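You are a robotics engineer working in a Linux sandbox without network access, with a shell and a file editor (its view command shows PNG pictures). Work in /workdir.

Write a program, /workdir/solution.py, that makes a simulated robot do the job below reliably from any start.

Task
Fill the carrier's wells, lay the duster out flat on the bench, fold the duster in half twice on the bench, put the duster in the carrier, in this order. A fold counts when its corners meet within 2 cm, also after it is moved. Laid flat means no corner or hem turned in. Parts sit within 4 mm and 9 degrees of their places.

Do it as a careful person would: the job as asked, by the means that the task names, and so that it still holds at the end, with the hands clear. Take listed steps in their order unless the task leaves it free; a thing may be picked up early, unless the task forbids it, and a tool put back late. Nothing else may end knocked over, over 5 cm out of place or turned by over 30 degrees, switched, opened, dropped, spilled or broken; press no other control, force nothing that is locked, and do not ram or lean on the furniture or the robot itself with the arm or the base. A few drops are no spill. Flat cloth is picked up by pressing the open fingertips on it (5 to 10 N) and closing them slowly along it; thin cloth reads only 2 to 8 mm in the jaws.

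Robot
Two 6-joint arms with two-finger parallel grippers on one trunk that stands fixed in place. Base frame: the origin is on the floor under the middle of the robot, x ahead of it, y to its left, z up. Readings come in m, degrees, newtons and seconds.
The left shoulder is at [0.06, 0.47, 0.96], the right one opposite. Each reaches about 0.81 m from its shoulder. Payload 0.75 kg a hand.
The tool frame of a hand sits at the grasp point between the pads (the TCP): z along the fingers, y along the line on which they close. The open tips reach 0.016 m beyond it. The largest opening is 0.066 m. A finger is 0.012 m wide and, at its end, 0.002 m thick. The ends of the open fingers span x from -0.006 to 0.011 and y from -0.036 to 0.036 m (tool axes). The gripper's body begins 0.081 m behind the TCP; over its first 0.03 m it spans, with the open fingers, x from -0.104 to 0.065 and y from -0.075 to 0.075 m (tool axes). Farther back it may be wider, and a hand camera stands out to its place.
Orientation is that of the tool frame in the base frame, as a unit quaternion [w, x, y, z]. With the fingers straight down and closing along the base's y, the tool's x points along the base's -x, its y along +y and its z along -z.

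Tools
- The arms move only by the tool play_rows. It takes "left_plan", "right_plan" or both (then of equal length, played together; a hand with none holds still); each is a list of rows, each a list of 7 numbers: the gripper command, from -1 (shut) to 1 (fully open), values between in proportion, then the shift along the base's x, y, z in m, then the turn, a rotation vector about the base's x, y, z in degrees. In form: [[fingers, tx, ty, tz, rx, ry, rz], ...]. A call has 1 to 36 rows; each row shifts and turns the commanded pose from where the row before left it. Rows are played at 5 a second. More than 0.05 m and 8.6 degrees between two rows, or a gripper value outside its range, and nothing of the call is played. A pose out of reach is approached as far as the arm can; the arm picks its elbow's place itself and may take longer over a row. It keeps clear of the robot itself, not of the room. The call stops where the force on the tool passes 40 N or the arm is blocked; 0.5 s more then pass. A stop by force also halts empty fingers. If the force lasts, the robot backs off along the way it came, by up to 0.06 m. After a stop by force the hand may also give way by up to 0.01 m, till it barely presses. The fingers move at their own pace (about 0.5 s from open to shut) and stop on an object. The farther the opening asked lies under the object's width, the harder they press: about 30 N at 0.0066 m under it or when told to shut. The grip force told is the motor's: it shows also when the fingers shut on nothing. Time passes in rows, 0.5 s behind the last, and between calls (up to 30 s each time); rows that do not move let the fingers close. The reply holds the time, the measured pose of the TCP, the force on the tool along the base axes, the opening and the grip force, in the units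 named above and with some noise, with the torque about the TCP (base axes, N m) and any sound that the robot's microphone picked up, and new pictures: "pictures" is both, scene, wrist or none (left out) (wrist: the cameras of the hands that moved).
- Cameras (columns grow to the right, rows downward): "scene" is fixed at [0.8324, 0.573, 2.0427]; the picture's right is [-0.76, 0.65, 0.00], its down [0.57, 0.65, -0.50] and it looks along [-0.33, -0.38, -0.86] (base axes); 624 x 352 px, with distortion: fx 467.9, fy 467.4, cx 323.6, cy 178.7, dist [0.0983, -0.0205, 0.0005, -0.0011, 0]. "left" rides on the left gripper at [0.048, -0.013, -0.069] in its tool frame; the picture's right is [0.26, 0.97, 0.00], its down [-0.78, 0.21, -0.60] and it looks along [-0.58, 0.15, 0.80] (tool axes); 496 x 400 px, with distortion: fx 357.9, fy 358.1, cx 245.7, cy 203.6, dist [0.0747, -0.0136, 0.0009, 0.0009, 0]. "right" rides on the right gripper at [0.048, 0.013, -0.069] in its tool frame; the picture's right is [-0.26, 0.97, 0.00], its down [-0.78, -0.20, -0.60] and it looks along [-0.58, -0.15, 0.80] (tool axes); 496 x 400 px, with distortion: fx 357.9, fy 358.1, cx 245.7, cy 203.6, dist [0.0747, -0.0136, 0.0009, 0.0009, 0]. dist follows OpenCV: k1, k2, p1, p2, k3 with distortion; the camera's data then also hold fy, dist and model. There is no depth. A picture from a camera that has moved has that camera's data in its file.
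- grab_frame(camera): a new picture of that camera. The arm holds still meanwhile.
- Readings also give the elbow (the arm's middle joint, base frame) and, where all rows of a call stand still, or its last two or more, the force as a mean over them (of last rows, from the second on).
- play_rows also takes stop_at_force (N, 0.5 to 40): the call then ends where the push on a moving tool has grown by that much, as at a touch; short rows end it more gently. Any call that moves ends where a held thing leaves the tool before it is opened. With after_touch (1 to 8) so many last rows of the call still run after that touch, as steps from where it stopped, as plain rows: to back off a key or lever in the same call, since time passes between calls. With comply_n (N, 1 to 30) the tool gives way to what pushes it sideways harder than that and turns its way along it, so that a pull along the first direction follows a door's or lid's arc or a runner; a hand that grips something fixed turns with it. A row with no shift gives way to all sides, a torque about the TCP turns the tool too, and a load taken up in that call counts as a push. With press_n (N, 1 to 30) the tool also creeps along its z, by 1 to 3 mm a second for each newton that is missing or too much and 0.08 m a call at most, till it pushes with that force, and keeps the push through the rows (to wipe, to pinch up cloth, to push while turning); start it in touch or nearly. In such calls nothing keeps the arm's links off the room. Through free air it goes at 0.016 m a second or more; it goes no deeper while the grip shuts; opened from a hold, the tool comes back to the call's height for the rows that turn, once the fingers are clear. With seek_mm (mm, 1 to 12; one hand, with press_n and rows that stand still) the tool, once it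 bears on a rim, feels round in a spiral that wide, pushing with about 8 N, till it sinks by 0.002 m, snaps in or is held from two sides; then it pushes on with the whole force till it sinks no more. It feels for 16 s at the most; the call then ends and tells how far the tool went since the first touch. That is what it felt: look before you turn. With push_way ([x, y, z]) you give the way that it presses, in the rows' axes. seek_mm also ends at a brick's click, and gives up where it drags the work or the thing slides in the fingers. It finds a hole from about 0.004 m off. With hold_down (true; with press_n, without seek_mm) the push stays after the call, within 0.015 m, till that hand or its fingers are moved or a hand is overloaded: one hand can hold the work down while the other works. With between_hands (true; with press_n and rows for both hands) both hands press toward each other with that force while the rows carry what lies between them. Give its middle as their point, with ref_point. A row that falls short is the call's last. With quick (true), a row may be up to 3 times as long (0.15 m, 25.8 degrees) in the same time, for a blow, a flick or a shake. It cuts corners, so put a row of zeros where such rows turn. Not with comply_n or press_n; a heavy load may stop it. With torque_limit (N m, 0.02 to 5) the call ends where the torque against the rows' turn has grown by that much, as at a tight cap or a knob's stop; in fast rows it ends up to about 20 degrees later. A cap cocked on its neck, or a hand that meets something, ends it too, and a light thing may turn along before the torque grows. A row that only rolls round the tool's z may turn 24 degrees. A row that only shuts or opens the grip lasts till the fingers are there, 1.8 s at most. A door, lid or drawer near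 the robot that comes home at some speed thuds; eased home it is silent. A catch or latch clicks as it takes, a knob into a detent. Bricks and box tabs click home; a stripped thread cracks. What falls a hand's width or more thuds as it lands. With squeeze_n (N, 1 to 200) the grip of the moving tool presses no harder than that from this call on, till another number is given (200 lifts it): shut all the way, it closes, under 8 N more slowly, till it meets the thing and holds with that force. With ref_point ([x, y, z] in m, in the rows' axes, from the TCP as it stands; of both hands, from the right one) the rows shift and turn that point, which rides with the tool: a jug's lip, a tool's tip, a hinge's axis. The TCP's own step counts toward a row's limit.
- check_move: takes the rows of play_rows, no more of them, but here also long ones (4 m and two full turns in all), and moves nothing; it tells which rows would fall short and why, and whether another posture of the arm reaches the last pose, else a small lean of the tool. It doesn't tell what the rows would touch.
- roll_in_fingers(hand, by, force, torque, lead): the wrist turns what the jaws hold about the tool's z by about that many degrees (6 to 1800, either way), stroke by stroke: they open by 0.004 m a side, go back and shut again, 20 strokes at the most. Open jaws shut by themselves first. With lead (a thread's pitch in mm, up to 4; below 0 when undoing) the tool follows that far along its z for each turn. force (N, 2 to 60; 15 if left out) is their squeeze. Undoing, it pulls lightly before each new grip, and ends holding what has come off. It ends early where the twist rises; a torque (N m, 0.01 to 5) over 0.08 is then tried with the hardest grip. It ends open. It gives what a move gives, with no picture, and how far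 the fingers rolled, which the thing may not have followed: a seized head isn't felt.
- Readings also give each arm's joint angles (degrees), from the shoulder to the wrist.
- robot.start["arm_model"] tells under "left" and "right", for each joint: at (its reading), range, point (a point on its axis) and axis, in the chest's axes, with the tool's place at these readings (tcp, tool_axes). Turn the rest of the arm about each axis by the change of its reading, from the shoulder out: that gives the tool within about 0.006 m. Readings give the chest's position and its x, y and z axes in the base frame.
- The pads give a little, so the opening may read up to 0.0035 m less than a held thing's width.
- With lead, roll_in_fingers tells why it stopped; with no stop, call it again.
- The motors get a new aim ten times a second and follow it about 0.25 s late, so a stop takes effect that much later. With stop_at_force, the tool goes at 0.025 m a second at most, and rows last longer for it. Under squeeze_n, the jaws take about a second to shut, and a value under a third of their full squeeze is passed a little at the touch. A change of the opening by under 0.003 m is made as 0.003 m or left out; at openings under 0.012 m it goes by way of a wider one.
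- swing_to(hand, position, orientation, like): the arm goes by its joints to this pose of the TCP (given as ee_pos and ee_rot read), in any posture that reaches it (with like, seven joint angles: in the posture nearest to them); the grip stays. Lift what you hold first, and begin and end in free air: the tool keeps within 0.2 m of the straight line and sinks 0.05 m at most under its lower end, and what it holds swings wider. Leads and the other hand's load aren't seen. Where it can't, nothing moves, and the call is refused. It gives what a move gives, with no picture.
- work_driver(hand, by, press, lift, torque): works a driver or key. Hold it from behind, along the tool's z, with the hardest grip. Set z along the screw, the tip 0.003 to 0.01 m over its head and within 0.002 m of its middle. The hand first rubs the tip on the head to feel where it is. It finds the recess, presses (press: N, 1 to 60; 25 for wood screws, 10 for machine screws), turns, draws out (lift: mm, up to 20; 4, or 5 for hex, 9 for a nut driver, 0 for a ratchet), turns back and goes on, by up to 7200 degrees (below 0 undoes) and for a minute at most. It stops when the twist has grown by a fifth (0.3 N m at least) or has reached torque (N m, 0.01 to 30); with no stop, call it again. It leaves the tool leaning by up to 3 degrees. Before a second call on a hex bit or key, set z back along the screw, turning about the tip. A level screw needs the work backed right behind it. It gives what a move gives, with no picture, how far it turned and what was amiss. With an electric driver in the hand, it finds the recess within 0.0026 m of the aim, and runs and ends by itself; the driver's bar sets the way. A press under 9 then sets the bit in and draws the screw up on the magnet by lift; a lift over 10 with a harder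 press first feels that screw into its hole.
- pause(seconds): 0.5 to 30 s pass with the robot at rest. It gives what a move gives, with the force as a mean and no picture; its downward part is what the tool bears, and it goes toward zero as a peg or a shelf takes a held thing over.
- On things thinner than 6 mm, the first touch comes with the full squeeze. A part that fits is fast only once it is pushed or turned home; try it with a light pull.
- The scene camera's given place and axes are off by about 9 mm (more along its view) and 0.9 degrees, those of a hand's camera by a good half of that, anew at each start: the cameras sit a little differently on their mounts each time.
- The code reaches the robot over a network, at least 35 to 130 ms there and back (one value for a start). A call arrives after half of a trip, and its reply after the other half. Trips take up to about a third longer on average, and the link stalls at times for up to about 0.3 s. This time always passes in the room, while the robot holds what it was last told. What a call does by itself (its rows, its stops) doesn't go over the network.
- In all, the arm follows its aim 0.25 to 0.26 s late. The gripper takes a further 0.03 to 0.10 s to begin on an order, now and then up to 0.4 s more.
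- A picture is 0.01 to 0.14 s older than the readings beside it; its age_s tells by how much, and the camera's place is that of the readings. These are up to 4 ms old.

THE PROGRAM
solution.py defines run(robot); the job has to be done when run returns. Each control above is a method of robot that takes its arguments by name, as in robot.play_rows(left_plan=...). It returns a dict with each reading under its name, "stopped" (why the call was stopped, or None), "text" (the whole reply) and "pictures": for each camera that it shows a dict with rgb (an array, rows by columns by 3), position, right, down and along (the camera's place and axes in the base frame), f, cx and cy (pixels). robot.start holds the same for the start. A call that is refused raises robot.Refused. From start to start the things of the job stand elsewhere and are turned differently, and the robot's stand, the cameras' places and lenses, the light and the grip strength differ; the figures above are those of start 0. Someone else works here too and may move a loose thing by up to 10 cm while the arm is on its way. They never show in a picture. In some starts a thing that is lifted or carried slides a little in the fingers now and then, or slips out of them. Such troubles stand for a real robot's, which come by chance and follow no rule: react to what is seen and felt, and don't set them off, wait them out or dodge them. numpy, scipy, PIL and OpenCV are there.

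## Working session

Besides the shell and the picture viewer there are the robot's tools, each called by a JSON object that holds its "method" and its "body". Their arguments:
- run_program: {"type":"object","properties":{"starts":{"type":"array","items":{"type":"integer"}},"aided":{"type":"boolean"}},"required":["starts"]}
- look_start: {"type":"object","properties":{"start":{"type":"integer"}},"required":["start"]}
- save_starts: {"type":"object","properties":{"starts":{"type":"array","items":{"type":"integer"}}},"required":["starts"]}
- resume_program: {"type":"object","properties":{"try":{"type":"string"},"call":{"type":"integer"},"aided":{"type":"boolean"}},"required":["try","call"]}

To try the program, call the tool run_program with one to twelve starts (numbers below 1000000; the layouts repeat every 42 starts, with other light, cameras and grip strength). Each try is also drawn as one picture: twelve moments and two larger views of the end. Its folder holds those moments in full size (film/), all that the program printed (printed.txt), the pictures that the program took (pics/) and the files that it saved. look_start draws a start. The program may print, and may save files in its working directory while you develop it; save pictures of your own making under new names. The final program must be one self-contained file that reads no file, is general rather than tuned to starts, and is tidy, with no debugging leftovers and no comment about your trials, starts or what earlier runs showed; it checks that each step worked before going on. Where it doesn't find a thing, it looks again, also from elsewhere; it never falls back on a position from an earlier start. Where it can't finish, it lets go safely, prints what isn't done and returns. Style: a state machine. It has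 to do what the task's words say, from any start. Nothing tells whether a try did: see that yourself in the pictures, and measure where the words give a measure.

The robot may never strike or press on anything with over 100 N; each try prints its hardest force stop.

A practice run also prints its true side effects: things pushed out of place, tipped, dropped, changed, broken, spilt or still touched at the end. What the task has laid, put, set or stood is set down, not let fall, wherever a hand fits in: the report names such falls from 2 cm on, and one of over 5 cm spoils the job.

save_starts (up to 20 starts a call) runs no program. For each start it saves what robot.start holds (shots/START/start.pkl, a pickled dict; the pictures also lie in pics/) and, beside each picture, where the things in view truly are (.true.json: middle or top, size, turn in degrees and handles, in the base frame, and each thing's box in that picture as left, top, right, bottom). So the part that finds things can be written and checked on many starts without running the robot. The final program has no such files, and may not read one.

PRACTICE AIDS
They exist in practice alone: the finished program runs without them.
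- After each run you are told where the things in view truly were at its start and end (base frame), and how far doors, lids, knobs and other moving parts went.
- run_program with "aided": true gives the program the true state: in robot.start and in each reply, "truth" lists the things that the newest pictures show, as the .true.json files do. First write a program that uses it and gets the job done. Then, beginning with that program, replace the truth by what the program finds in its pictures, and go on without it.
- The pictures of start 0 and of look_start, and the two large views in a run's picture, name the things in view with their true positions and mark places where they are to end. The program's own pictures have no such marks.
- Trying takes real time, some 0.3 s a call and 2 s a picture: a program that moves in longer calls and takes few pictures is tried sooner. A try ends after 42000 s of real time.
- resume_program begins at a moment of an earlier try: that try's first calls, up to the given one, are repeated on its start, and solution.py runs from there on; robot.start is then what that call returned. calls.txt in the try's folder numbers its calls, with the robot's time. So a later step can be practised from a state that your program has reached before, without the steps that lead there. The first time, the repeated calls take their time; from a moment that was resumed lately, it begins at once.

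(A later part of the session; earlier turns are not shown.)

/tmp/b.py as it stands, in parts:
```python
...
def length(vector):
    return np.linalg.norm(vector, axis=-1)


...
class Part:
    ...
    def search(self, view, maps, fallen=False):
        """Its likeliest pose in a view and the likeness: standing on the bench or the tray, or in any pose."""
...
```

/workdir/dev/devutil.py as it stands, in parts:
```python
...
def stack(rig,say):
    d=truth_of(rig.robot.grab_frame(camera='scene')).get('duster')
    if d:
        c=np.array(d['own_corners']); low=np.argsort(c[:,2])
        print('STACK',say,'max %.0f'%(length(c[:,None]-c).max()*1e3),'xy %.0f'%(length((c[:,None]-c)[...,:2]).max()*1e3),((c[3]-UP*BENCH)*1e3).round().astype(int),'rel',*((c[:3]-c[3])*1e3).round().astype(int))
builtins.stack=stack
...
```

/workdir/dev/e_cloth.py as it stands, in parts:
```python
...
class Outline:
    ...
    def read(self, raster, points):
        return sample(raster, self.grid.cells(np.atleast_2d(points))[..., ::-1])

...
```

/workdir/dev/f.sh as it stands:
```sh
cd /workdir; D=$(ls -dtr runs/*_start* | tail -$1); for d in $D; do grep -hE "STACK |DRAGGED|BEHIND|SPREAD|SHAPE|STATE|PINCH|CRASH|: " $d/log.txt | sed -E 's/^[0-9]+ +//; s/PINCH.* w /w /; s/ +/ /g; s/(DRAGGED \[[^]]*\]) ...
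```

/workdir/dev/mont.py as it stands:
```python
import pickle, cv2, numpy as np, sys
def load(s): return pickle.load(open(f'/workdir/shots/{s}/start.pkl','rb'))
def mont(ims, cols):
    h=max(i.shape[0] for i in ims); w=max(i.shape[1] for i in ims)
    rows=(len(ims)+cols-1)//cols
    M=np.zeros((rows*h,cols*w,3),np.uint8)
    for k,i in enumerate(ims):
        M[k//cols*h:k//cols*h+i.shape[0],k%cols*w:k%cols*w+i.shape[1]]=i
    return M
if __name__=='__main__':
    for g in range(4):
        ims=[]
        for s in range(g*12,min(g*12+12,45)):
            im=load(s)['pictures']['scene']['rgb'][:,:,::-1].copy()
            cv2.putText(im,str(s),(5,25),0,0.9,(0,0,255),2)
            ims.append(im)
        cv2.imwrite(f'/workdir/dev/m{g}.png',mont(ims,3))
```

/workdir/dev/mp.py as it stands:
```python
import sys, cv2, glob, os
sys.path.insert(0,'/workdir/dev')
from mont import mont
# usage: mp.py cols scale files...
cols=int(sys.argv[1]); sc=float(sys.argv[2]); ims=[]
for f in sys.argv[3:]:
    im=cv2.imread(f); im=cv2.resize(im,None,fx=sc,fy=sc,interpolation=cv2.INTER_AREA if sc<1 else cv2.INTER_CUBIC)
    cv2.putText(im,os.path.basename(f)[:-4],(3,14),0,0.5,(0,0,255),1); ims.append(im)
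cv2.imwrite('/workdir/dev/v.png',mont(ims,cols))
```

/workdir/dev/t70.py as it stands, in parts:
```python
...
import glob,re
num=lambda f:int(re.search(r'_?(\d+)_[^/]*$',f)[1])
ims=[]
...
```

{"method": "run_program", "body": {"starts": [85,86,87,89,91,94,95,98,100,103,105,108], "aided": true}}

```text
start 85: the program ran to its end; ended at 1084 s after 664 calls; force stops 0; side effects: none; picture: runs/206_start85/film.png
truly, at the start (base frame, m): screen spray middle [0.57, -0.365, 0.796], turned -93.0 degrees; contact cleaner middle [0.578, -0.236, 0.791], turned -93.0 degrees; dusting brush middle [0.585, -0.111, 0.784], turned -93.0 degrees; heat paste middle [0.566, -0.43, 0.767], turned -93.0 degrees; solder dispenser middle [0.574, -0.3, 0.775], turned -93.0 degrees; fuse pack middle [0.581, -0.171, 0.77], turned -93.0 degrees; duster middle [0.51, 0.17, 0.761], its own corners [[0.484, 0.178, 0.741], [0.426, 0.112, 0.761], [0.634, 0.136, 0.741], [0.552, 0.273, 0.742]], 24% lying open; bench top [0.577, -0.206, 0.74], turned -93.0 degrees; carrier top [0.389, -0.21, 0.744], turned -93.0 degrees; house-call carrier middle [0.385, -0.275, 0.757], turned -93.0 degrees; long steel tray middle [0.576, -0.27, 0.746], turned -93.0 degrees; folded blue t-shirt middle [0.436, -0.683, 0.769], turned -92.0 degrees; folded blue t-shirt middle [0.442, -0.691, 0.749], turned -95.0 degrees
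truly, at the end (base frame, m): screen spray middle [0.57, -0.365, 0.796], turned -93.0 degrees; contact cleaner middle [0.578, -0.235, 0.791], turned -93.0 degrees; dusting brush middle [0.597, -0.11, 0.784], turned -93.0 degrees; heat paste middle [0.566, -0.43, 0.767], turned -93.0 degrees; solder dispenser middle [0.574, -0.3, 0.775], turned -93.0 degrees; fuse pack middle [0.581, -0.171, 0.77], turned -93.0 degrees; duster middle [0.529, 0.168, 0.748], its own corners [[0.591, -0.039, 0.741], [0.504, 0.187, 0.744], [0.599, 0.354, 0.741], [0.345, 0.146, 0.741]], 51% lying open; bench top [0.577, -0.206, 0.74], turned -93.0 degrees; folded blue t-shirt middle [0.436, -0.683, 0.769], turned -92.0 degrees; folded blue t-shirt middle [0.442, -0.691, 0.749], turned -95.0 degrees; house-call carrier middle [0.385, -0.275, 0.757], turned -93.0 degrees; long steel tray middle [0.576, -0.27, 0.746], turned -93.0 degrees

start 86: the program ran to its end; ended at 1080 s after 629 calls; force stops 0; side effects: none; picture: runs/206_start86/film.png
truly, at the start (base frame, m): screen spray middle [0.577, -0.402, 0.796], turned -94.0 degrees; contact cleaner middle [0.586, -0.273, 0.791], turned -94.0 degrees; dusting brush middle [0.594, -0.148, 0.784], turned -94.0 degrees; heat paste middle [0.573, -0.467, 0.767], turned -94.0 degrees; solder dispenser middle [0.582, -0.337, 0.775], turned -94.0 degrees; fuse pack middle [0.59, -0.208, 0.77], turned -94.0 degrees; duster middle [0.523, 0.147, 0.761], its own corners [[0.498, 0.156, 0.741], [0.438, 0.092, 0.761], [0.646, 0.11, 0.741], [0.568, 0.249, 0.742]], 24% lying open; bench top [0.58, -0.23, 0.74], turned -95.0 degrees; carrier top [0.392, -0.229, 0.744], turned -95.0 degrees; house-call carrier middle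 [0.386, -0.294, 0.757], turned -95.0 degrees; long steel tray middle [0.584, -0.307, 0.746], turned -94.0 degrees; folded blue t-shirt middle [0.426, -0.703, 0.769], turned -94.0 degrees
truly, at the end (base frame, m): screen spray middle [0.577, -0.402, 0.796], turned -94.0 degrees; contact cleaner middle [0.586, -0.273, 0.791], turned -94.0 degrees; dusting brush middle [0.594, -0.148, 0.784], turned -94.0 degrees; heat paste middle [0.573, -0.467, 0.767], turned -94.0 degrees; solder dispenser middle [0.582, -0.337, 0.775], turned -94.0 degrees; fuse pack middle [0.59, -0.208, 0.77], turned -94.0 degrees; duster middle [0.463, 0.132, 0.742], its own corners [[0.28, -0.011, 0.741], [0.318, 0.312, 0.75], [0.648, 0.279, 0.742], [0.604, -0.053, 0.742]], 99% lying open; bench top [0.58, -0.23, 0.74], turned -95.0 degrees; carrier top [0.392, -0.229, 0.744], turned -95.0 degrees; folded blue t-shirt middle [0.426, -0.703, 0.769], turned -94.0 degrees; house-call carrier middle [0.386, -0.294, 0.757], turned -95.0 degrees; folded blue t-shirt middle [0.432, -0.711, 0.749], turned -96.0 degrees; long steel tray middle [0.584, -0.307, 0.746], turned -94.0 degrees

start 87: the program ran to its end; ended at 1099 s after 600 calls; force stops 0; side effects: none; picture: runs/206_start87/film.png
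truly, at the start (base frame, m): screen spray middle [0.518, -0.439, 0.796], turned -95.0 degrees; contact cleaner middle [0.529, -0.309, 0.791], turned -95.0 degrees; dusting brush middle [0.539, -0.185, 0.784], turned -95.0 degrees; heat paste middle [0.512, -0.504, 0.767], turned -95.0 degrees; solder dispenser middle [0.523, -0.374, 0.775], turned -95.0 degrees; fuse pack middle [0.534, -0.245, 0.77], turned -95.0 degrees; duster middle [0.478, 0.112, 0.761], its own corners [[0.453, 0.121, 0.741], [0.393, 0.057, 0.761], [0.601, 0.076, 0.741], [0.523, 0.215, 0.742]], 24% lying open; bench top [0.535, -0.265, 0.74], turned -95.0 degrees; carrier top [0.347, -0.264, 0.744], turned -95.0 degrees; house-call carrier middle [0.342, -0.329, 0.757], turned -95.0 degrees; long steel tray middle [0.526, -0.344, 0.746], turned -95.0 degrees; folded blue t-shirt middle [0.382, -0.738, 0.769], turned -94.0 degrees
truly, at the end (base frame, m): screen spray middle [0.518, -0.439, 0.796], turned -95.0 degrees; contact cleaner middle [0.529, -0.309, 0.791], turned -95.0 degrees; dusting brush middle [0.539, -0.184, 0.784], turned -92.0 degrees; heat paste middle [0.512, -0.504, 0.767], turned -95.0 degrees; solder dispenser middle [0.523, -0.374, 0.775], turned -95.0 degrees; fuse pack middle [0.534, -0.245, 0.77], turned -95.0 degrees; duster middle [0.489, 0.135, 0.746], its own corners [[0.654, 0.03, 0.741], [0.354, 0.073, 0.741], [0.352, 0.173, 0.741], [0.628, 0.24, 0.752]], 62% lying open; carrier top [0.347, -0.264, 0.744], turned -95.0 degrees; blue plug middle [0.334, 0.54, 0.746], turned -95.0 degrees; blue lead middle [0.464, 0.528, 0.743]; house-call carrier middle [0.342, -0.329, 0.757], turned -95.0 degrees; folded blue t-shirt middle [0.382, -0.738, 0.769], turned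 -94.0 degrees; folded blue t-shirt middle [0.388, -0.746, 0.749], turned -96.0 degrees; long steel tray middle [0.526, -0.344, 0.746], turned -95.0 degrees

start 89: the program ran to its end; ended at 1073 s after 691 calls; force stops 0; side effects: none; picture: runs/206_start89/film.png
truly, at the start (base frame, m): screen spray middle [0.534, -0.347, 0.796], turned -98.0 degrees; contact cleaner middle [0.551, -0.218, 0.791], turned -98.0 degrees; dusting brush middle [0.567, -0.094, 0.784], turned -98.0 degrees; heat paste middle [0.525, -0.411, 0.767], turned -98.0 degrees; solder dispenser middle [0.542, -0.283, 0.775], turned -98.0 degrees; fuse pack middle [0.56, -0.154, 0.77], turned -98.0 degrees; duster middle [0.506, 0.203, 0.761], its own corners [[0.481, 0.213, 0.741], [0.419, 0.151, 0.761], [0.628, 0.162, 0.741], [0.555, 0.304, 0.742]], 24% lying open; bench top [0.55, -0.176, 0.74], turned -97.0 degrees; carrier top [0.362, -0.169, 0.744], turned -97.0 degrees; house-call carrier middle [0.354, -0.233, 0.757], turned -97.0 degrees; long steel tray middle [0.546, -0.253, 0.746], turned -98.0 degrees
truly, at the end (base frame, m): screen spray middle [0.534, -0.347, 0.796], turned -98.0 degrees; contact cleaner middle [0.551, -0.218, 0.791], turned -98.0 degrees; dusting brush middle [0.574, -0.093, 0.784], turned -101.0 degrees; heat paste middle [0.525, -0.411, 0.767], turned -98.0 degrees; solder dispenser middle [0.542, -0.283, 0.775], turned -98.0 degrees; fuse pack middle [0.56, -0.154, 0.77], turned -98.0 degrees; duster middle [0.452, 0.251, 0.748], its own corners [[0.568, 0.358, 0.741], [0.389, 0.194, 0.75], [0.323, 0.331, 0.747], [0.319, 0.32, 0.752]], 40% lying open; bench top [0.55, -0.176, 0.74], turned -97.0 degrees; folded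 blue t-shirt middle [0.381, -0.643, 0.769], turned -96.0 degrees; folded blue t-shirt middle [0.386, -0.651, 0.749], turned -98.0 degrees; blue plug middle [0.377, 0.635, 0.746], turned -97.0 degrees; white plug middle [0.38, 0.69, 0.746], turned -97.0 degrees; blue lead middle [0.507, 0.619, 0.743]; white lead middle [0.513, 0.673, 0.743]; house-call carrier middle [0.354, -0.233, 0.757], turned -97.0 degrees; long steel tray middle [0.546, -0.253, 0.746], turned -98.0 degrees

start 91: the program ran to its end; ended at 1081 s after 631 calls; force stops 0; side effects: none; picture: runs/206_start91/film.png
truly, at the start (base frame, m): screen spray middle [0.597, -0.363, 0.796], turned -90.0 degrees; contact cleaner middle [0.598, -0.233, 0.791], turned -90.0 degrees; dusting brush middle [0.599, -0.108, 0.784], turned -90.0 degrees; heat paste middle [0.596, -0.428, 0.767], turned -90.0 degrees; solder dispenser middle [0.597, -0.298, 0.775], turned -90.0 degrees; fuse pack middle [0.598, -0.168, 0.77], turned -90.0 degrees; duster middle [0.518, 0.173, 0.761], its own corners [[0.492, 0.181, 0.741], [0.434, 0.116, 0.761], [0.642, 0.14, 0.741], [0.56, 0.277, 0.742]], 24% lying open; carrier top [0.397, -0.207, 0.744], turned -93.0 degrees; folded blue t-shirt middle [0.445, -0.679, 0.769], turned -92.0 degrees; folded blue t-shirt middle [0.451, -0.687, 0.749], turned -95.0 degrees
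truly, at the end (base frame, m): screen spray middle [0.597, -0.363, 0.796], turned -90.0 degrees; contact cleaner middle [0.598, -0.233, 0.791], turned -90.0 degrees; dusting brush middle [0.599, -0.108, 0.784], turned -90.0 degrees; heat paste middle [0.596, -0.428, 0.767], turned -90.0 degrees; solder dispenser middle [0.597, -0.298, 0.775], turned -90.0 degrees; fuse pack middle [0.598, -0.168, 0.77], turned -90.0 degrees; duster middle [0.409, 0.282, 0.745], its own corners [[0.336, 0.358, 0.757], [0.343, 0.345, 0.75], [0.331, 0.367, 0.743], [0.34, 0.351, 0.743]], 27% lying open; carrier top [0.397, -0.207, 0.744], turned -93.0 degrees; blue plug middle [0.362, 0.597, 0.746], turned -93.0 degrees; white plug middle [0.361, 0.652, 0.746], turned -93.0 degrees; folded blue t-shirt middle [0.445, -0.679, 0.769], turned -92.0 degrees; blue lead middle [0.492, 0.588, 0.743]; folded blue t-shirt middle [0.451, -0.687, 0.749], turned -95.0 degrees; house-call carrier middle [0.394, -0.271, 0.757], turned -93.0 degrees

start 94: the program ran to its end; ended at 1114 s after 644 calls; force stops 0; side effects: none; picture: runs/206_start94/film.png
truly, at the start (base frame, m): screen spray middle [0.514, -0.437, 0.796], turned -96.0 degrees; contact cleaner middle [0.527, -0.307, 0.791], turned -96.0 degrees; dusting brush middle [0.539, -0.183, 0.784], turned -96.0 degrees; heat paste middle [0.508, -0.501, 0.767], turned -96.0 degrees; solder dispenser middle [0.521, -0.372, 0.775], turned -96.0 degrees; fuse pack middle [0.534, -0.243, 0.77], turned -96.0 degrees; duster middle [0.482, 0.115, 0.761], its own corners [[0.457, 0.124, 0.741], [0.397, 0.061, 0.761], [0.605, 0.077, 0.741], [0.529, 0.217, 0.742]], 24% lying open; bench top [0.534, -0.263, 0.74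], turned -96.0 degrees; carrier top [0.346, -0.259, 0.744], turned -96.0 degrees; house-call carrier middle [0.34, -0.324, 0.757], turned -96.0 degrees; long steel tray middle [0.524, -0.342, 0.746], turned -96.0 degrees
truly, at the end (base frame, m): screen spray middle [0.514, -0.437, 0.796], turned -96.0 degrees; contact cleaner middle [0.527, -0.307, 0.791], turned -96.0 degrees; dusting brush middle [0.539, -0.183, 0.784], turned -96.0 degrees; heat paste middle [0.508, -0.501, 0.767], turned -96.0 degrees; solder dispenser middle [0.521, -0.372, 0.775], turned -96.0 degrees; fuse pack middle [0.534, -0.243, 0.77], turned -96.0 degrees; duster middle [0.47, 0.281, 0.746], its own corners [[0.67, 0.283, 0.783], [0.383, 0.264, 0.743], [0.255, 0.212, 0.741], [0.457, 0.351, 0.741]], 43% lying open; bench top [0.534, -0.263, 0.74], turned -96.0 degrees; carrier top [0.346, -0.259, 0.744], turned -96.0 degrees; blue plug middle [0.344, 0.545, 0.746], turned -96.0 degrees; white plug middle [0.346, 0.6, 0.746], turned -96.0 degrees; yellow plug middle [0.36, 0.654, 0.746], turned -96.0 degrees; blue lead middle [0.474, 0.531, 0.743]; house-call carrier middle [0.34, -0.324, 0.757], turned -96.0 degrees; white lead middle [0.479, 0.585, 0.743]; folded blue t-shirt middle [0.374, -0.734, 0.769], turned -94.0 degrees

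start 95: the program ran to its end; ended at 1083 s after 647 calls; force stops 0; side effects: none; picture: runs/206_start95/film.png
truly, at the start (base frame, m): screen spray middle [0.58, -0.371, 0.796], turned -89.0 degrees; contact cleaner middle [0.578, -0.241, 0.791], turned -89.0 degrees; dusting brush middle [0.575, -0.116, 0.784], turned -89.0 degrees; heat paste middle [0.581, -0.436, 0.767], turned -89.0 degrees; solder dispenser middle [0.579, -0.306, 0.775], turned -89.0 degrees; fuse pack middle [0.576, -0.176, 0.77], turned -89.0 degrees; duster middle [0.504, 0.181, 0.761], its own corners [[0.478, 0.189, 0.741], [0.42, 0.124, 0.761], [0.627, 0.146, 0.741], [0.547, 0.284, 0.742]], 24% lying open; bench top [0.567, -0.195, 0.74], turned -94.0 degrees; carrier top [0.379, -0.198, 0.744], turned -94.0 degrees; house-call carrier middle [0.374, -0.262, 0.757], turned -94.0 degrees; long steel tray middle [0.578, -0.276, 0.746], turned -89.0 degrees
truly, at the end (base frame, m): screen spray middle [0.58, -0.375, 0.796], turned -89.0 degrees; contact cleaner middle [0.577, -0.245, 0.791], turned -89.0 degrees; dusting brush middle [0.6, -0.167, 0.762], turned -138.0 degrees; heat paste middle [0.581, -0.44, 0.767], turned -89.0 degrees; solder dispenser middle [0.578, -0.31, 0.775], turned -89.0 degrees; fuse pack middle [0.574, -0.182, 0.77], turned -85.0 degrees; duster middle [0.441, 0.101, 0.742], its own corners [[0.28, 0.263, 0.741], [0.616, 0.259, 0.747], [0.598, -0.073, 0.746], [0.298, -0.021, 0.754]], 98% lying open; carrier top [0.379, -0.198, 0.744], turned -94.0 degrees; blue plug middle [0.352, 0.606, 0.746], turned -94.0 degrees; folded blue t-shirt middle [0.421, -0.671, 0.769], turned -93.0 degrees; white plug middle [0.353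, 0.661, 0.746], turned -94.0 degrees; blue lead middle [0.483, 0.596, 0.743]; folded blue t-shirt middle [0.427, -0.679, 0.749], turned -95.0 degrees; yellow plug middle [0.365, 0.715, 0.746], turned -94.0 degrees; white lead middle [0.487, 0.651, 0.743]; house-call carrier middle [0.374, -0.262, 0.757], turned -94.0 degrees

start 98: the program ran to its end; ended at 1062 s after 580 calls; force stops 0; side effects: none; picture: runs/206_start98/film.png
truly, at the start (base frame, m): screen spray middle [0.599, -0.329, 0.796], turned -85.0 degrees; contact cleaner middle [0.588, -0.2, 0.791], turned -85.0 degrees; dusting brush middle [0.578, -0.075, 0.784], turned -85.0 degrees; heat paste middle [0.604, -0.394, 0.767], turned -85.0 degrees; solder dispenser middle [0.594, -0.264, 0.775], turned -85.0 degrees; fuse pack middle [0.583, -0.135, 0.77], turned -85.0 degrees; duster middle [0.451, 0.187, 0.761], its own corners [[0.425, 0.191, 0.741], [0.378, 0.116, 0.761], [0.579, 0.175, 0.741], [0.475, 0.296, 0.742]], 24% lying open; carrier top [0.395, -0.208, 0.744], turned -84.0 degrees; folded blue t-shirt middle [0.522, -0.666, 0.769], turned -82.0 degrees; folded blue t-shirt middle [0.529, -0.672, 0.749], turned -85.0 degrees
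truly, at the end (base frame, m): screen spray middle [0.6, -0.338, 0.796], turned -85.0 degrees; contact cleaner middle [0.589, -0.208, 0.791], turned -85.0 degrees; dusting brush middle [0.582, -0.082, 0.784], turned -82.0 degrees; heat paste middle [0.606, -0.402, 0.767], turned -85.0 degrees; solder dispenser middle [0.595, -0.273, 0.775], turned -85.0 degrees; fuse pack middle [0.584, -0.143, 0.77], turned -85.0 degrees; duster middle [0.432, 0.167, 0.742], its own corners [[0.598, -0.001, 0.746], [0.268, 0.009, 0.751], [0.265, 0.325, 0.745], [0.586, 0.323, 0.751]], 97% lying open; carrier top [0.395, -0.208, 0.744], turned -84.0 degrees; folded blue t-shirt middle [0.522, -0.666, 0.769], turned -82.0 degrees; house-call carrier middle [0.403, -0.272, 0.757], turned -84.0 degrees; folded blue t-shirt middle [0.529, -0.672, 0.749], turned -85.0 degrees

start 100: the program ran to its end; ended at 1103 s after 600 calls; force stops 0; side effects: none; picture: runs/206_start100/film.png
truly, at the start (base frame, m): screen spray middle [0.546, -0.342, 0.796], turned -95.0 degrees; contact cleaner middle [0.558, -0.212, 0.791], turned -95.0 degrees; dusting brush middle [0.569, -0.088, 0.784], turned -95.0 degrees; heat paste middle [0.54, -0.407, 0.767], turned -95.0 degrees; solder dispenser middle [0.552, -0.277, 0.775], turned -95.0 degrees; fuse pack middle [0.563, -0.148, 0.77], turned -95.0 degrees; duster middle [0.494, 0.191, 0.761], its own corners [[0.469, 0.2, 0.741], [0.41, 0.135, 0.761], [0.618, 0.156, 0.741], [0.539, 0.294, 0.742]], 24% lying open; carrier top [0.366, -0.186, 0.744], turned -94.0 degrees; folded blue t-shirt middle [0.405, -0.66, 0.769], turned -93.0 degrees; folded blue t-shirt middle [0.411, -0.667, 0.749], turned -96.0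 degrees
truly, at the end (base frame, m): screen spray middle [0.543, -0.365, 0.796], turned -95.0 degrees; contact cleaner middle [0.555, -0.235, 0.791], turned -95.0 degrees; dusting brush middle [0.571, -0.126, 0.784], turned -119.0 degrees; heat paste middle [0.537, -0.429, 0.767], turned -95.0 degrees; solder dispenser middle [0.549, -0.3, 0.775], turned -95.0 degrees; fuse pack middle [0.561, -0.171, 0.77], turned -95.0 degrees; duster middle [0.515, 0.142, 0.744], its own corners [[0.572, -0.029, 0.751], [0.618, 0.283, 0.752], [0.391, 0.336, 0.741], [0.338, 0.011, 0.741]], 81% lying open; carrier top [0.366, -0.186, 0.744], turned -94.0 degrees; folded blue t-shirt middle [0.405, -0.66, 0.769], turned -93.0 degrees; folded blue t-shirt middle [0.411, -0.667, 0.749], turned -96.0 degrees; house-call carrier middle [0.361, -0.251, 0.757], turned -94.0 degrees; long steel tray middle [0.552, -0.271, 0.746], turned -95.0 degrees

start 103: the program ran to its end; ended at 1075 s after 586 calls; force stops 0; side effects: none; picture: runs/206_start103/film.png
truly, at the start (base frame, m): screen spray middle [0.563, -0.401, 0.796], turned -94.0 degrees; contact cleaner middle [0.572, -0.271, 0.791], turned -94.0 degrees; dusting brush middle [0.581, -0.147, 0.784], turned -94.0 degrees; heat paste middle [0.558, -0.466, 0.767], turned -94.0 degrees; solder dispenser middle [0.567, -0.336, 0.775], turned -94.0 degrees; fuse pack middle [0.576, -0.206, 0.77], turned -94.0 degrees; duster middle [0.522, 0.157, 0.761], its own corners [[0.496, 0.166, 0.741], [0.436, 0.103, 0.761], [0.644, 0.119, 0.741], [0.568, 0.259, 0.742]], 24% lying open; bench top [0.574, -0.221, 0.74], turned -96.0 degrees; carrier top [0.386, -0.218, 0.744], turned -96.0 degrees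; house-call carrier middle [0.38, -0.282, 0.757], turned -96.0 degrees; long steel tray middle [0.569, -0.306, 0.746], turned -94.0 degrees
truly, at the end (base frame, m): screen spray middle [0.563, -0.401, 0.796], turned -94.0 degrees; contact cleaner middle [0.572, -0.271, 0.791], turned -94.0 degrees; heat paste middle [0.558, -0.466, 0.767], turned -94.0 degrees; solder dispenser middle [0.567, -0.336, 0.775], turned -94.0 degrees; fuse pack middle [0.576, -0.208, 0.77], turned -93.0 degrees; duster middle [0.547, 0.137, 0.751], its own corners [[0.588, 0.263, 0.741], [0.434, 0.06, 0.741], [0.487, 0.034, 0.741], [0.516, 0.174, 0.756]], 36% lying open; bench top [0.574, -0.221, 0.74], turned -96.0 degrees; carrier top [0.386, -0.218, 0.744], turned -96.0 degrees; folded blue t-shirt middle [0.415, -0.692, 0.769], turned -94.0 degrees; folded blue t-shirt middle [0.421, -0.7, 0.749], turned -97.0 degrees; house-call carrier middle [0.38, -0.282, 0.757], turned -96.0 degrees; long steel tray middle [0.569, -0.306, 0.746], turned -94.0 degrees

start 105: the program ran to its end; ended at 1081 s after 630 calls; force stops 0; side effects: none; picture: runs/206_start105/film.png
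truly, at the start (base frame, m): screen spray middle [0.56, -0.301, 0.796], turned -95.0 degrees; contact cleaner middle [0.571, -0.172, 0.791], turned -95.0 degrees; dusting brush middle [0.582, -0.047, 0.784], turned -95.0 degrees; heat paste middle [0.554, -0.366, 0.767], turned -95.0 degrees; solder dispenser middle [0.565, -0.237, 0.775], turned -95.0 degrees; fuse pack middle [0.576, -0.107, 0.77], turned -95.0 degrees; duster middle [0.501, 0.265, 0.761], its own corners [[0.476, 0.273, 0.741], [0.418, 0.207, 0.761], [0.625, 0.231, 0.741], [0.544, 0.368, 0.742]], 24% lying open; bench top [0.568, -0.111, 0.74], turned -93.0 degrees; carrier top [0.38, -0.115, 0.744], turned -93.0 degrees; house-call carrier middle [0.376, -0.18, 0.757], turned -93.0 degrees; long steel tray middle [0.568, -0.207, 0.746], turned -95.0 degrees
truly, at the end (base frame, m): screen spray middle [0.56, -0.301, 0.796], turned -95.0 degrees; contact cleaner middle [0.571, -0.172, 0.791], turned -95.0 degrees; dusting brush middle [0.582, -0.047, 0.784], turned -95.0 degrees; heat paste middle [0.554, -0.366, 0.767], turned -95.0 degrees; solder dispenser middle [0.565, -0.237, 0.775], turned -95.0 degrees; fuse pack middle [0.576, -0.107, 0.77], turned -95.0 degrees; duster middle [0.44, 0.2, 0.742], its own corners [[0.586, 0.016, 0.748], [0.598, 0.329, 0.756], [0.291, 0.383, 0.75], [0.259, 0.056, 0.751]], 98% lying open; bench top [0.568, -0.111, 0.74], turned -93.0 degrees; carrier top [0.379, -0.119, 0.744], turned -93.0 degrees; folded blue t-shirt middle [0.426, -0.588, 0.769], turned -92.0 degrees; folded blue t-shirt middle [0.432, -0.595, 0.749], turned -95.0 degrees; house-call carrier middle [0.375, -0.184, 0.757], turned -93.0 degrees

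start 108: the program ran to its end; ended at 1087 s after 615 calls; force stops 0; side effects: none; picture: runs/206_start108/film.png
truly, at the start (base frame, m): screen spray middle [0.613, -0.348, 0.796], turned -87.0 degrees; contact cleaner middle [0.607, -0.218, 0.791], turned -87.0 degrees; dusting brush middle [0.601, -0.094, 0.784], turned -87.0 degrees; heat paste middle [0.616, -0.413, 0.767], turned -87.0 degrees; solder dispenser middle [0.61, -0.283, 0.775], turned -87.0 degrees; fuse pack middle [0.604, -0.153, 0.77], turned -87.0 degrees; duster middle [0.494, 0.202, 0.761], its own corners [[0.468, 0.208, 0.741], [0.416, 0.137, 0.761], [0.621, 0.181, 0.741], [0.526, 0.31, 0.742]], 24% lying open; bench top [0.596, -0.165, 0.74], turned -88.0 degrees; carrier top [0.409, -0.187, 0.744], turned -88.0 degrees; folded blue t-shirt middle [0.501, -0.653, 0.769], turned -87.0 degrees; folded blue t-shirt middle [0.508, -0.66, 0.749], turned -89.0 degrees
truly, at the end (base frame, m): screen spray middle [0.613, -0.348, 0.796], turned -87.0 degrees; contact cleaner middle [0.607, -0.218, 0.791], turned -87.0 degrees; dusting brush middle [0.601, -0.094, 0.784], turned -87.0 degrees; heat paste middle [0.616, -0.413, 0.767], turned -87.0 degrees; solder dispenser middle [0.61, -0.283, 0.775], turned -87.0 degrees; fuse pack middle [0.604, -0.153, 0.77], turned -87.0 degrees; duster middle [0.626, 0.218, 0.756], its own corners [[0.495, 0.26, 0.745], [0.631, 0.308, 0.747], [0.663, 0.093, 0.741], [0.695, 0.248, 0.749]], 28% lying open; bench top [0.596, -0.165, 0.74], turned -88.0 degrees; carrier top [0.409, -0.187, 0.744], turned -88.0 degrees; folded blue t-shirt middle [0.501, -0.653, 0.769], turned -87.0 degrees; folded blue t-shirt middle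 [0.508, -0.66, 0.749], turned -89.0 degrees; house-call carrier middle [0.412, -0.252, 0.757], turned -88.0 degrees
```

```bash
cd /workdir/dev; cat > s.py <<'EOF'
# one line per start: the steps
import sys,glob,re
AB={'open_duster':'O','fold_first':'F1','fold_second':'F2','stow_duster':'**STOW**','unfold_duster':'U','check_wells':'WELLS'}
for d in sorted(glob.glob('/workdir/runs/%s_start*'%sys.argv[1]),key=lambda d:int(d.split('start')[1])):
    out=[]; cur=''
    for l in open(d+'/log.txt'):
        w=l.split()
        if len(w)<2: continue
        if w[1]=='TRUE': cur+=' (%s'%w[3][1:]
        elif w[1]=='SPREAD': cur+=' s'+w[3]
        elif w[1]=='STATE': out.append(cur+') '+AB[w[4]]+'#'+w[0]); cur=''
        elif w[1]=='SWING': cur+=' sw'
        elif w[1]=='LAY': cur+=' lay'
        elif w[1]=='SLID': cur+=' slid'
        elif w[1]=='HEMS' and w[2]=='drawn': cur+=' d'
        elif w[1]=='PINCH' and len(sys.argv)>2: cur+=' '+re.search(r' w (\S+)',l)[1]
        elif re.match(r'[a-z_]+:$',w[1]): cur+=' !'+''.join(x[0] for x in w[2:])
        elif 'CRASH' in l or 'one' in w[1]: cur+=l.strip()
    print(d.split('start')[1],''.join(out),cur)
EOF
python3 s.py 206
```

```text
85  (.24) O#39 slid (.31) O#47 d lay (.99) F1#87 d d sw !tdlhdnls (.99) F1#160 d d sw !tdlhdnls (.0) F1#232 d s13 s0 (.52) F2#295 !alotdsb s14 s0 (.49) F2#327 slid s16 s0 (.49) F2#341 (.27) U#367 (.43) U#381 (.44) U#395 (.54) U#419 d lay (.79) O#460 sw (.98) F1#497 d s12 s20 (.51) F2#546 s34 (.26) U#574 s60 (.5) U#590 (.58) U#606 (.26) U#618 (.29) O#633  d lay
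86  (.24) O#41 slid (.3) O#51 d lay (.0) F1#93 d d sw !tdlhdnls (.0) F1#167 d s14 s0 (.52) F2#215 slid s15 s0 (.5) F2#231 (.27) U#257 (.39) U#271 (.41) U#297 (.26) U#319 (.34) O#344 slid (.35) O#354 d lay (.47) O#397 slid (.47) O#407 sw (.0) F1#445 d s4 s3 (.5) F2#492 s12 s9 (.26) U#524 (.35) U#548 (.36) U#572 (.35) O#589 slid (.35) O#599  sw
87  (.24) O#35 slid (.32) O#45 d lay (.0) F1#87 d s7 s11 (.52) F2#137 (.29) U#165 (.44) U#179 (.33) U#203 (.32) O#220 slid (.34) O#230 d lay (.53) O#272 d lay (.83) O#313 sw (.0) F1#350 d s3 s4 (.51) F2#399 s10 s16 (.27) U#429 !tfgnhotd s6 s6 (.26) U#467 (.39) U#491 (.27) U#514 (.36) O#529 slid (.37) O#541 slid (.34) O#553 slid (.38) O#563  d lay
89  (.24) O#37 slid (.31) O#47 d lay (.98) O#91 sw !tdsootf (.7) O#124 slid (.49) O#132 sw (.98) F1#177 d d sw !tdlhdnls (.0) F1#248 d d sw !tdlhdnls (.98) F1#323 d d sw !tdlhdnls (.99) F1#397 d d sw !tdlhdnls (.98) F1#473 d d sw !tdlhdnls (.96) U#548 sw (.0) F1#588 d s10 s7 (.5) F2#636 s27 (.27) U#664 (.42) U#680 
91  (.24) O#35 slid (.32) O#43 d lay (.97) F1#83 d d s0 s1 (.53) F2#155 s7 s23 (.25) U#185 (.39) U#199 (.44) U#213 (.27) U#225 (.38) O#240 slid (.44) O#250 d lay (.81) O#285 sw (.99) F1#333 d d sw !tdlhdnls (.98) F1#399 d d sw !tdlhdnls (.98) F1#473 d d sw !tdlhdnls (.98) F1#541 d d s5 s0 (.51) F2#607 
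94  (.24) O#37 slid (.32) O#47 d lay (.0) F1#89 d s5 s15 (.53) F2#139 s49 (.27) U#167 (.41) U#181 (.37) U#195 (.27) U#217 (.41) O#242 d lay (.63) O#287 d lay (.67) O#327 d lay (.66) O#366 slid (.66) O#378 (.38) O#393 sw !apioor (.64) O#442 d lay (.56) O#479 d lay (.71) O#517 d lay (.81) O#559 (.47) O#576  d lay
95  (.24) O#37 slid (.31) O#47 d lay (.0) F1#89 d s18 s34 (.51) U#136 (.66) F1#150 d s6 s8 (.51) F2#199 (.27) U#225 (.41) U#239 (.35) U#253 (.26) U#265 (.35) O#280 d lay (.82) O#321 sw (.96) O#358 d lay (.99) O#398 sw (.98) O#435 !apotdioor (.98) O#449 sw (.0) O#486 d lay (.88) O#523 (.4) O#538 sw (.38) O#573 d lay (.98) O#614  sw
98  (.24) O#37 slid (.33) O#47 d lay (.0) F1#86 d s5 s0 (.51) F2#136 (.26) U#162 (.38) U#174 (.35) U#188 (.24) U#212 (.37) O#227 d lay (.44) O#272 sw (.9) O#309 d lay (.99) F1#348 d s6 s13 (.51) F2#395 s32 (.27) U#423 (.44) U#437 (.46) U#451 (.26) U#465 (.23) O#480 slid (.23) O#488 d lay (.58) O#527 slid (.6) O#538  sw
100  (.24) O#37 slid (.33) O#47 !ahtctdwhu d lay (.38) O#87 slid (.39) O#97 slid (.33) O#105 slid (.35) O#115 slid (.35) O#123 slid (.36) O#133 (.33) O#150 !tdcinlwiws (.33) O#158 !tdcinlwiws (.33) O#166 slid (.29) O#178 (.38) O#193 d lay !apioor d lay !apioor (.43) O#246 !tdcinlwiws (.42) O#269 !tdcinlwiws (.42) O#279 (.3) O#304 slid (.31) O#314 sw (.5) O#363 d lay !ahtctdwhu (.39) O#406 slid (.38) O#416 sw (.49) O#475 (.34) O#502 slid (.32) O#514 d lay (.67) O#553 slid (.66) O#565  d lay
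103  (.24) O#35 slid (.33) O#43 !tdsootf d lay (.36) O#86 slid (.37) O#96 slid (.36) O#106 slid (.33) O#116 (.22) O#133 slid (.24) O#143 d lay (.36) O#183 slid (.5) O#193 sw (.86) O#228 sw (.97) F1#265 d s19 s6 (.51) F2#312 (.25) U#338 (.41) U#352 (.42) U#376 (.2) U#388 (.33) O#405 slid (.33) O#413 d lay (.39) O#451 slid (.32) O#459 d lay (.58) O#498 slid (.54) O#510 !thdngttd (.55) O#548 !thdngttd (.55) O#574 
105  (.24) O#37 slid (.33) O#47 d lay (.71) O#101 sw (.99) F1#136 d (.51) U#182 (.6) F1#196 !apotdioor (.6) U#208 slid (.4) O#218 d lay (.48) O#257 slid (.44) O#267 slid (.45) O#277 (.4) O#302 slid (.41) O#312 slid (.33) O#320 d lay (.43) O#358 slid (.36) O#366 (.29) O#381 slid (.28) O#391 d lay (.32) O#431 slid (.32) O#442 d lay (.44) O#478 slid (.47) O#488 d lay (.74) O#525 d lay (.75) O#564 sw (.97) O#601  sw
108  (.24) O#37 slid (.31) O#47 d lay (.0) F1#89 d s8 s16 (.51) F2#160 !alotdsb s18 s19 (.5) F2#190 slid s15 s18 (.5) F2#206 (.26) U#232 (.42) U#246 (.45) U#260 (.5) U#286 d lay (.69) O#326 !tdcinlwiws (.69) O#336 d lay (.61) O#377 sw (.81) O#423 slid (.8) O#435 sw (.98) F1#474 d s12 s5 (.52) F2#523 s23 (.27) U#553 (.41) U#565 (.39) U#579 (.27) U#593 
```

```bash
cd /workdir/dev; cat > t72.py <<'EOF'
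# packets after fold 2: picture, variant, width, true corners
from devjob import *
import glob,re
ims=[]
def cs(l): return np.array([[int(x) for x in m.split()] for m in re.findall(r'\[([^\]]*)\]',l)])
for d in sorted(sum((glob.glob('/workdir/runs/%s_start*'%a) for a in sys.argv[1:]),[])):
    L=open(d+'/log.txt').read().split('\n'); num=lambda f:int(re.search(r'_?(\d+)_[^/]*$',f)[1])
    for i,l in enumerate(L):
        if 'HEMS strip' in l:
            c=cs(l); seg=list(itertools.takewhile(lambda x:'STATE' not in x,L[i:])); t='\n'.join(seg)
            c=c[np.argsort(c[:,1])]; r=c[:2][np.argsort(c[:2,2])]; q=c[2:][np.argsort(c[2:,2])]
            out=[d.split('start')[1],l.split()[0],' '.join(L[i-1].split()[2:]),'R',r[1]-r[0],'L',q[1]-q[0],'w',*re.findall(r'(?:PINCH|carried).* w (\S+)',t)[::3],'B',*re.findall(r'BEHIND (\d+)',t)]
            p=[x for x in seg if 'HEMS packet' in x]
            if p:
                c=cs(p[0]); c=c[np.argsort(c[:,2])]; out+=['max %.0f'%length(c[:,None]-c).max(),*(c[1:]-c[0]),re.sub(r'[. ]+',' ',re.search(r'sides (.*) strays',t)[1]).replace('corners','')]
                n=int(p[0].split()[0]); top=[f for f in sorted(glob.glob(d+'/top_*')) if num(f)>n][0]
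                im=cv2.resize(cv2.imread(top)[130:350,130:350],(260,260)); cv2.putText(im,d.split('start')[1]+':'+l.split()[0],(3,14),0,0.5,(0,0,255),1); ims.append(im)
            print(re.sub(r'\[ ','[',re.sub(' +',' ',' '.join(map(str,out)))))
ims+=[ims[0]*0]*(-len(ims)%6); cv2.imwrite('v.png',np.vstack([np.hstack(ims[i:i+6]) for i in range(0,len(ims),6)]))
EOF
python3 t72.py 206
```

```text
103 313 0.045 0.068 R [-13 12 4] L [6 19 0] w 2.9 2.6 B 13 max 39 [-5 -13 2] [15 -23 27] [11 -1 32] [174 167 166 176 ] [-8 -7 -1 -8 ]
108 161 0.04 0.068 R [18 6 2] L [-12 -10 5] w 2.2 B 62
108 207 0.045 0.074 R [-22 7 4] L [-13 -12 4] w 2.6 2.6 B 0 max 33 [13 14 0] [3 9 8] [21 23 10] [175 171 167 179 ] [-5 -3 -3 -18 ]
108 524 0.045 0.068 R [7 -2 13] L [-1 -2 3] w 3.4 3.4 B 0 max 22 [11 2 0] [-1 -3 2] [5 -18 8] [173 168 169 172 ] [-5 -3 -2 -5 ]
85 296 0.04 0.068 R [7 -3 13] L [-9 -5 7] w 2.7 B 16
85 342 0.045 0.068 R [-6 -5 4] L [-10 -4 7] w 3.0 2.9 B 0 max 33 [-9 -19 0] [19 -1 0] [8 -10 2] [176 179 192 168 ] [-5 -5 -28 -11 ]
85 547 0.04 0.074 R [5 -7 3] L [14 12 0] w 2.9 3.0 B 13 max 35 [-15 -3 1] [-31 -16 4] [-10 -24 8] [170 166 170 174 ] [-4 -5 -2 -14 ]
86 232 0.04 0.074 R [7 13 1] L [0 4 3] w 2.2 2.2 B 3 max 26 [0 3 2] [14 -15 8] [20 -6 15] [168 167 165 175 ] [-3 -4 -2 -5 ]
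86 493 0.04 0.068 R [1 6 10] L [-5 -2 4] w 2.9 2.9 B 0 max 17 [-6 -1 1] [-7 -10 3] [-4 -15 8] [168 165 170 167 ] [-2 -3 -1 -5 ]
87 138 0.04 0.068 R [-5 -5 1] L [10 -1 16] w 2.9 2.9 B 6 max 44 [-12 -30 2] [-10 -41 7] [8 -2 16] [173 178 174 186 ] [-7 -4 -3 -7 ]
87 400 0.04 0.074 R [0 2 6] L [-10 -2 4] w 2.6 2.6 B 0 max 25 [-7 22 1] [-13 13 2] [-16 19 3] [170 167 171 168 ] [-4 -3 1 -4 ]
89 637 0.04 0.074 R [1 -5 8] L [-7 -7 9] w 3.4 3.4 B 0 max 29 [-1 28 0] [7 28 3] [-6 22 5] [173 167 169 175 ] [-5 -1 -2 -5 ]
91 156 0.04 0.068 R [-14 -17 3] L [3 -3 3] w 2.5 2.5 B 0 max 56 [-1 -3 2] [50 -24 3] [3 -1 3] [173 175 167 166 ] [-6 -2 -13 -7 ]Traceback (most recent call last):
  File "/workdir/dev/t72.py", line 15, in <module>
    c=cs(p[0]); c=c[np.argsort(c[:,2])]; out+=['max %.0f'%length(c[:,None]-c).max(),*(c[1:]-c[0]),re.sub(r'[. ]+',' ',re.search(r'sides (.*) strays',t)[1]).replace('corners','')]
                                                                                                                      ~~~~~~~~~~~~~~~~~~~~~~~~~~~~~~~~~^^^
TypeError: 'NoneType' object is not subscriptable
```

View /workdir/dev/v.png

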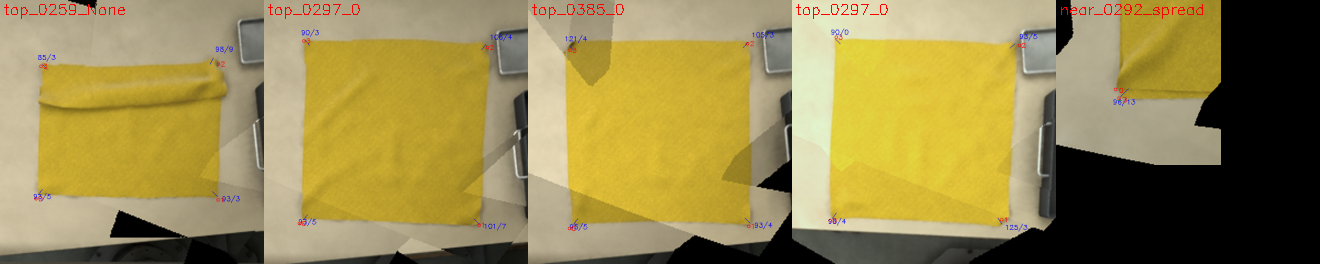

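```bash
cd /workdir/dev; sed -i "s/            if p:/            if p and 'sides' in t:/" t72.py; python3 t72.py 206 | tail -6
```

```text
91 156 0.04 0.068 R [-14 -17 3] L [3 -3 3] w 2.5 2.5 B 0 max 56 [-1 -3 2] [50 -24 3] [3 -1 3] [173 175 167 166 ] [-6 -2 -13 -7 ]
91 608 0.04 0.074 R [-2 -1 1] L [-8 16 0] w 2.5 2.5 B 0
94 140 0.04 0.068 R [2 4 2] L [9 0 17] w 2.4 2.4 B 7 max 31 [13 -5 12] [3 -3 13] [7 -23 20] [168 169 170 168 ] [-3 -3 -3 -4 ]
95 200 0.04 0.074 R [3 3 3] L [8 -2 10] w 3.4 3.4 B 0 max 27 [7 -1 5] [-16 -14 7] [2 6 7] [167 157 183 180 ] [-4 -3 1 -20 ]
98 137 0.045 0.068 R [0 4 1] L [-2 0 2] w 3.2 3.1 B 4 max 29 [-2 0 1] [18 21 2] [19 18 4] [173 169 169 170 ] [-3 -3 -1 -18 ]
98 396 0.045 0.074 R [3 -4 1] L [5 -18 2] w 3.5 3.4 B 0 max 29 [5 -17 1] [-10 -18 11] [1 8 15] [171 178 174 175 ] [-3 -6 -12 -11 ]
```

View /workdir/dev/v.png

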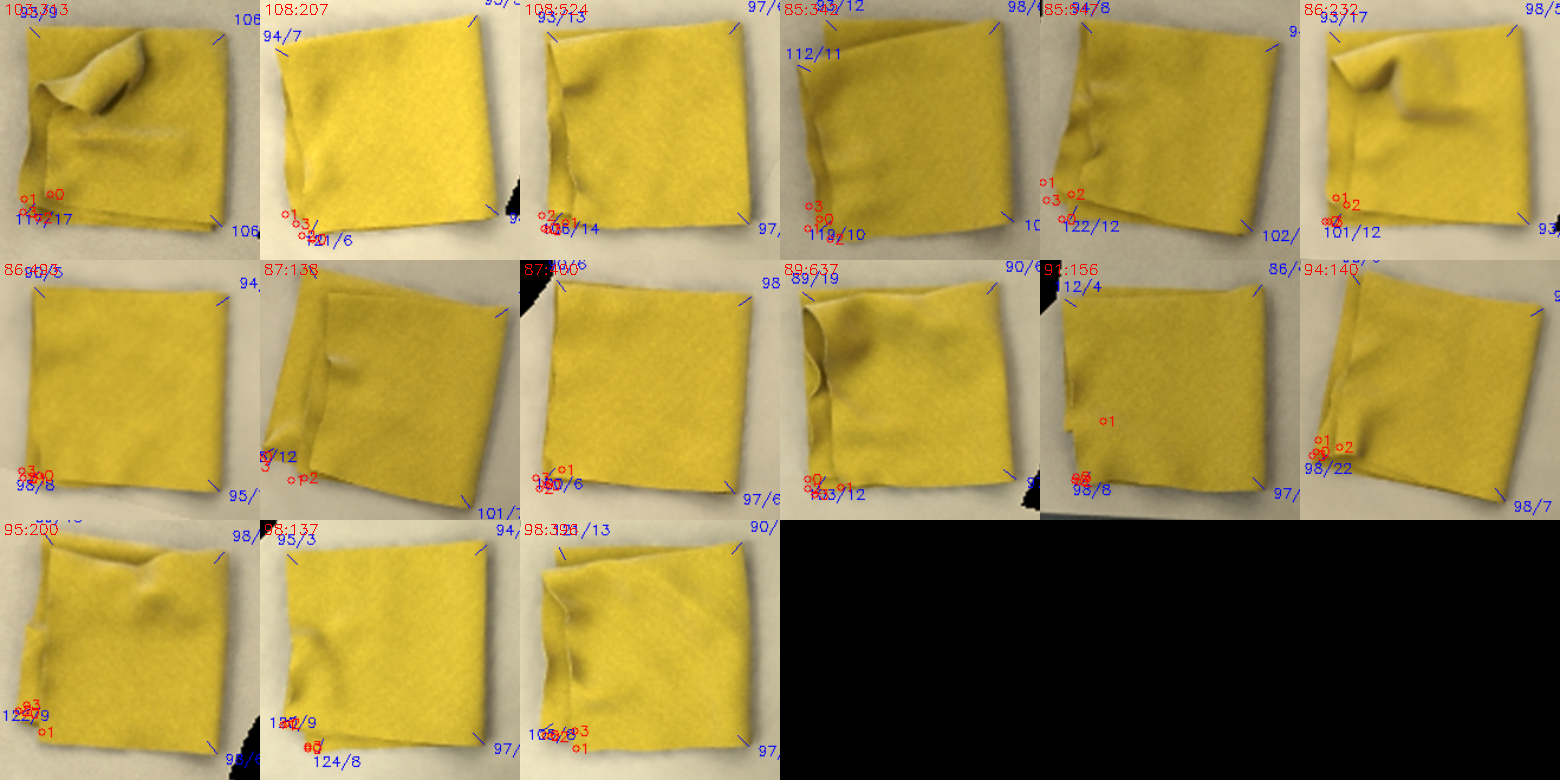

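```bash
cd /workdir/runs; for s in 85 89 91; do echo == $s; grep -E "CORNER|HEMS" 206_start$s/log.txt | sed -E 's/array//g; s/ +/ /g; s/\. ?//g; s/\[ /[/g' | sed -n 3,17p | cut -c1-110; done; python3 ../dev/mp.py 6 0.5 206_start86/top_02{57,71,97}* 206_start86/top_0319* 206_start98/top_01{74,88}* 206_start95/top_01{36,50}* 206_start105/top_01{82,96}* 206_start85/top_05{74,90}*; ls ../dev | tr '\n' ' '
```

```text
== 85
108 HEMS hung [231 344 384] [213 71 394] [206 28 110] [252 336 74]
112 HEMS drawn [523 328 151] [500 47 165] [349 -8 15] [322 315 1]
115 CORNER right []
116 CORNER left []
118 CORNER right []
119 CORNER left []
121 CORNER right []
122 CORNER left [(([-24, -51]), 110)]
124 CORNER right []
127 HEMS hung [232 346 386] [214 69 393] [226 23 106] [242 342 75]
131 HEMS drawn [525 326 151] [500 47 165] [353 -10 15] [327 315 1]
134 CORNER right []
135 CORNER left []
137 CORNER right []
138 CORNER left [(([-23, -50]), 91)]
== 89
198 HEMS hung [195 65 401] [210 49 95] [292 356 87] [241 342 399]
202 HEMS drawn [490 27 169] [339 14 11] [352 335 15] [536 308 173]
205 CORNER right []
206 CORNER left []
208 CORNER right [(([26, -14]), 132)]
209 CORNER left [(([-15, -20]), 95)]
211 CORNER right []
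213 CORNER right []
216 HEMS hung [201 64 397] [209 53 96] [237 365 92] [241 344 402]
220 HEMS drawn [493 27 170] [342 11 11] [355 333 15] [537 307 172]
223 CORNER right []
224 CORNER left [(([-16, -20]), 86)]
226 CORNER right [(([29, 7]), 132)]
228 CORNER right []
230 CORNER right []
== 91
104 HEMS hung [237 339 385] [235 73 389] [190 32 86] [211 343 67]
108 HEMS drawn [522 323 155] [516 49 161] [306 7 10] [308 337 1]
111 CORNER right []
112 CORNER left []
114 CORNER right []
115 CORNER left []
117 CORNER right []
118 CORNER left [(([-37, -29]), 95)]
120 CORNER right []
123 HEMS hung [243 341 388] [238 75 384] [199 39 82] [224 353 70]
127 HEMS drawn [522 323 156] [517 50 156] [309 8 9] [308 340 1]
130 CORNER right []
131 CORNER left []
133 CORNER right []
134 CORNER left []
__pycache__ a_core.py b_sight.py build.py c_parts.py cal.pkl cal2.pkl crop.py d_setup.py devjob.py devutil.py e_cloth.py ed.py f.sh f_flat.py g.sh g_job.py geo.py h.sh head.txt lib0.py m0.png m1.png m2.png m3.png mont.py moved.py mp.py oc.py old q.sh replay.py rings.py s.py s.sh sc.py show.sh shown.sh sol_cloth.py sol_cycle.py sol_f2.py sol_parts.py sol_whole.py t1.py t10.py t11.py t12.py t13.py t14.py t15.py t16.py t17.py t18.py t19.py t2.py t20.py t21.py t3.py t30.py t31.py t32.py t33.py t34.py t35.py t36.py t37.py t38.py t4.py t40.py t41.py t42.py t43.py t44.py t45.py t46.py t47.py t48.py t5.py t50.py t51.py t52.py t53.py t54.py t55.py t56.py t57.py t58.py t59.py t6.py t60.py t61.py t62.py t63.py t64.py t65.py t66.py t67.py t68.py t69.py t7.py t70.py t71.py t72.py t8.py t9.py tab.py tm.py v.png v2.png vc.py vw.py x_along.py x_cloth.py x_cloth_old.py x_corner.py x_crease.py x_f2.py x_face.py x_fold.py x_in.py x_modes.py x_pack.py x_parts.py x_pin.py x_pinch.py x_saw.py x_strip.py x_swing.py x_two.py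 
```

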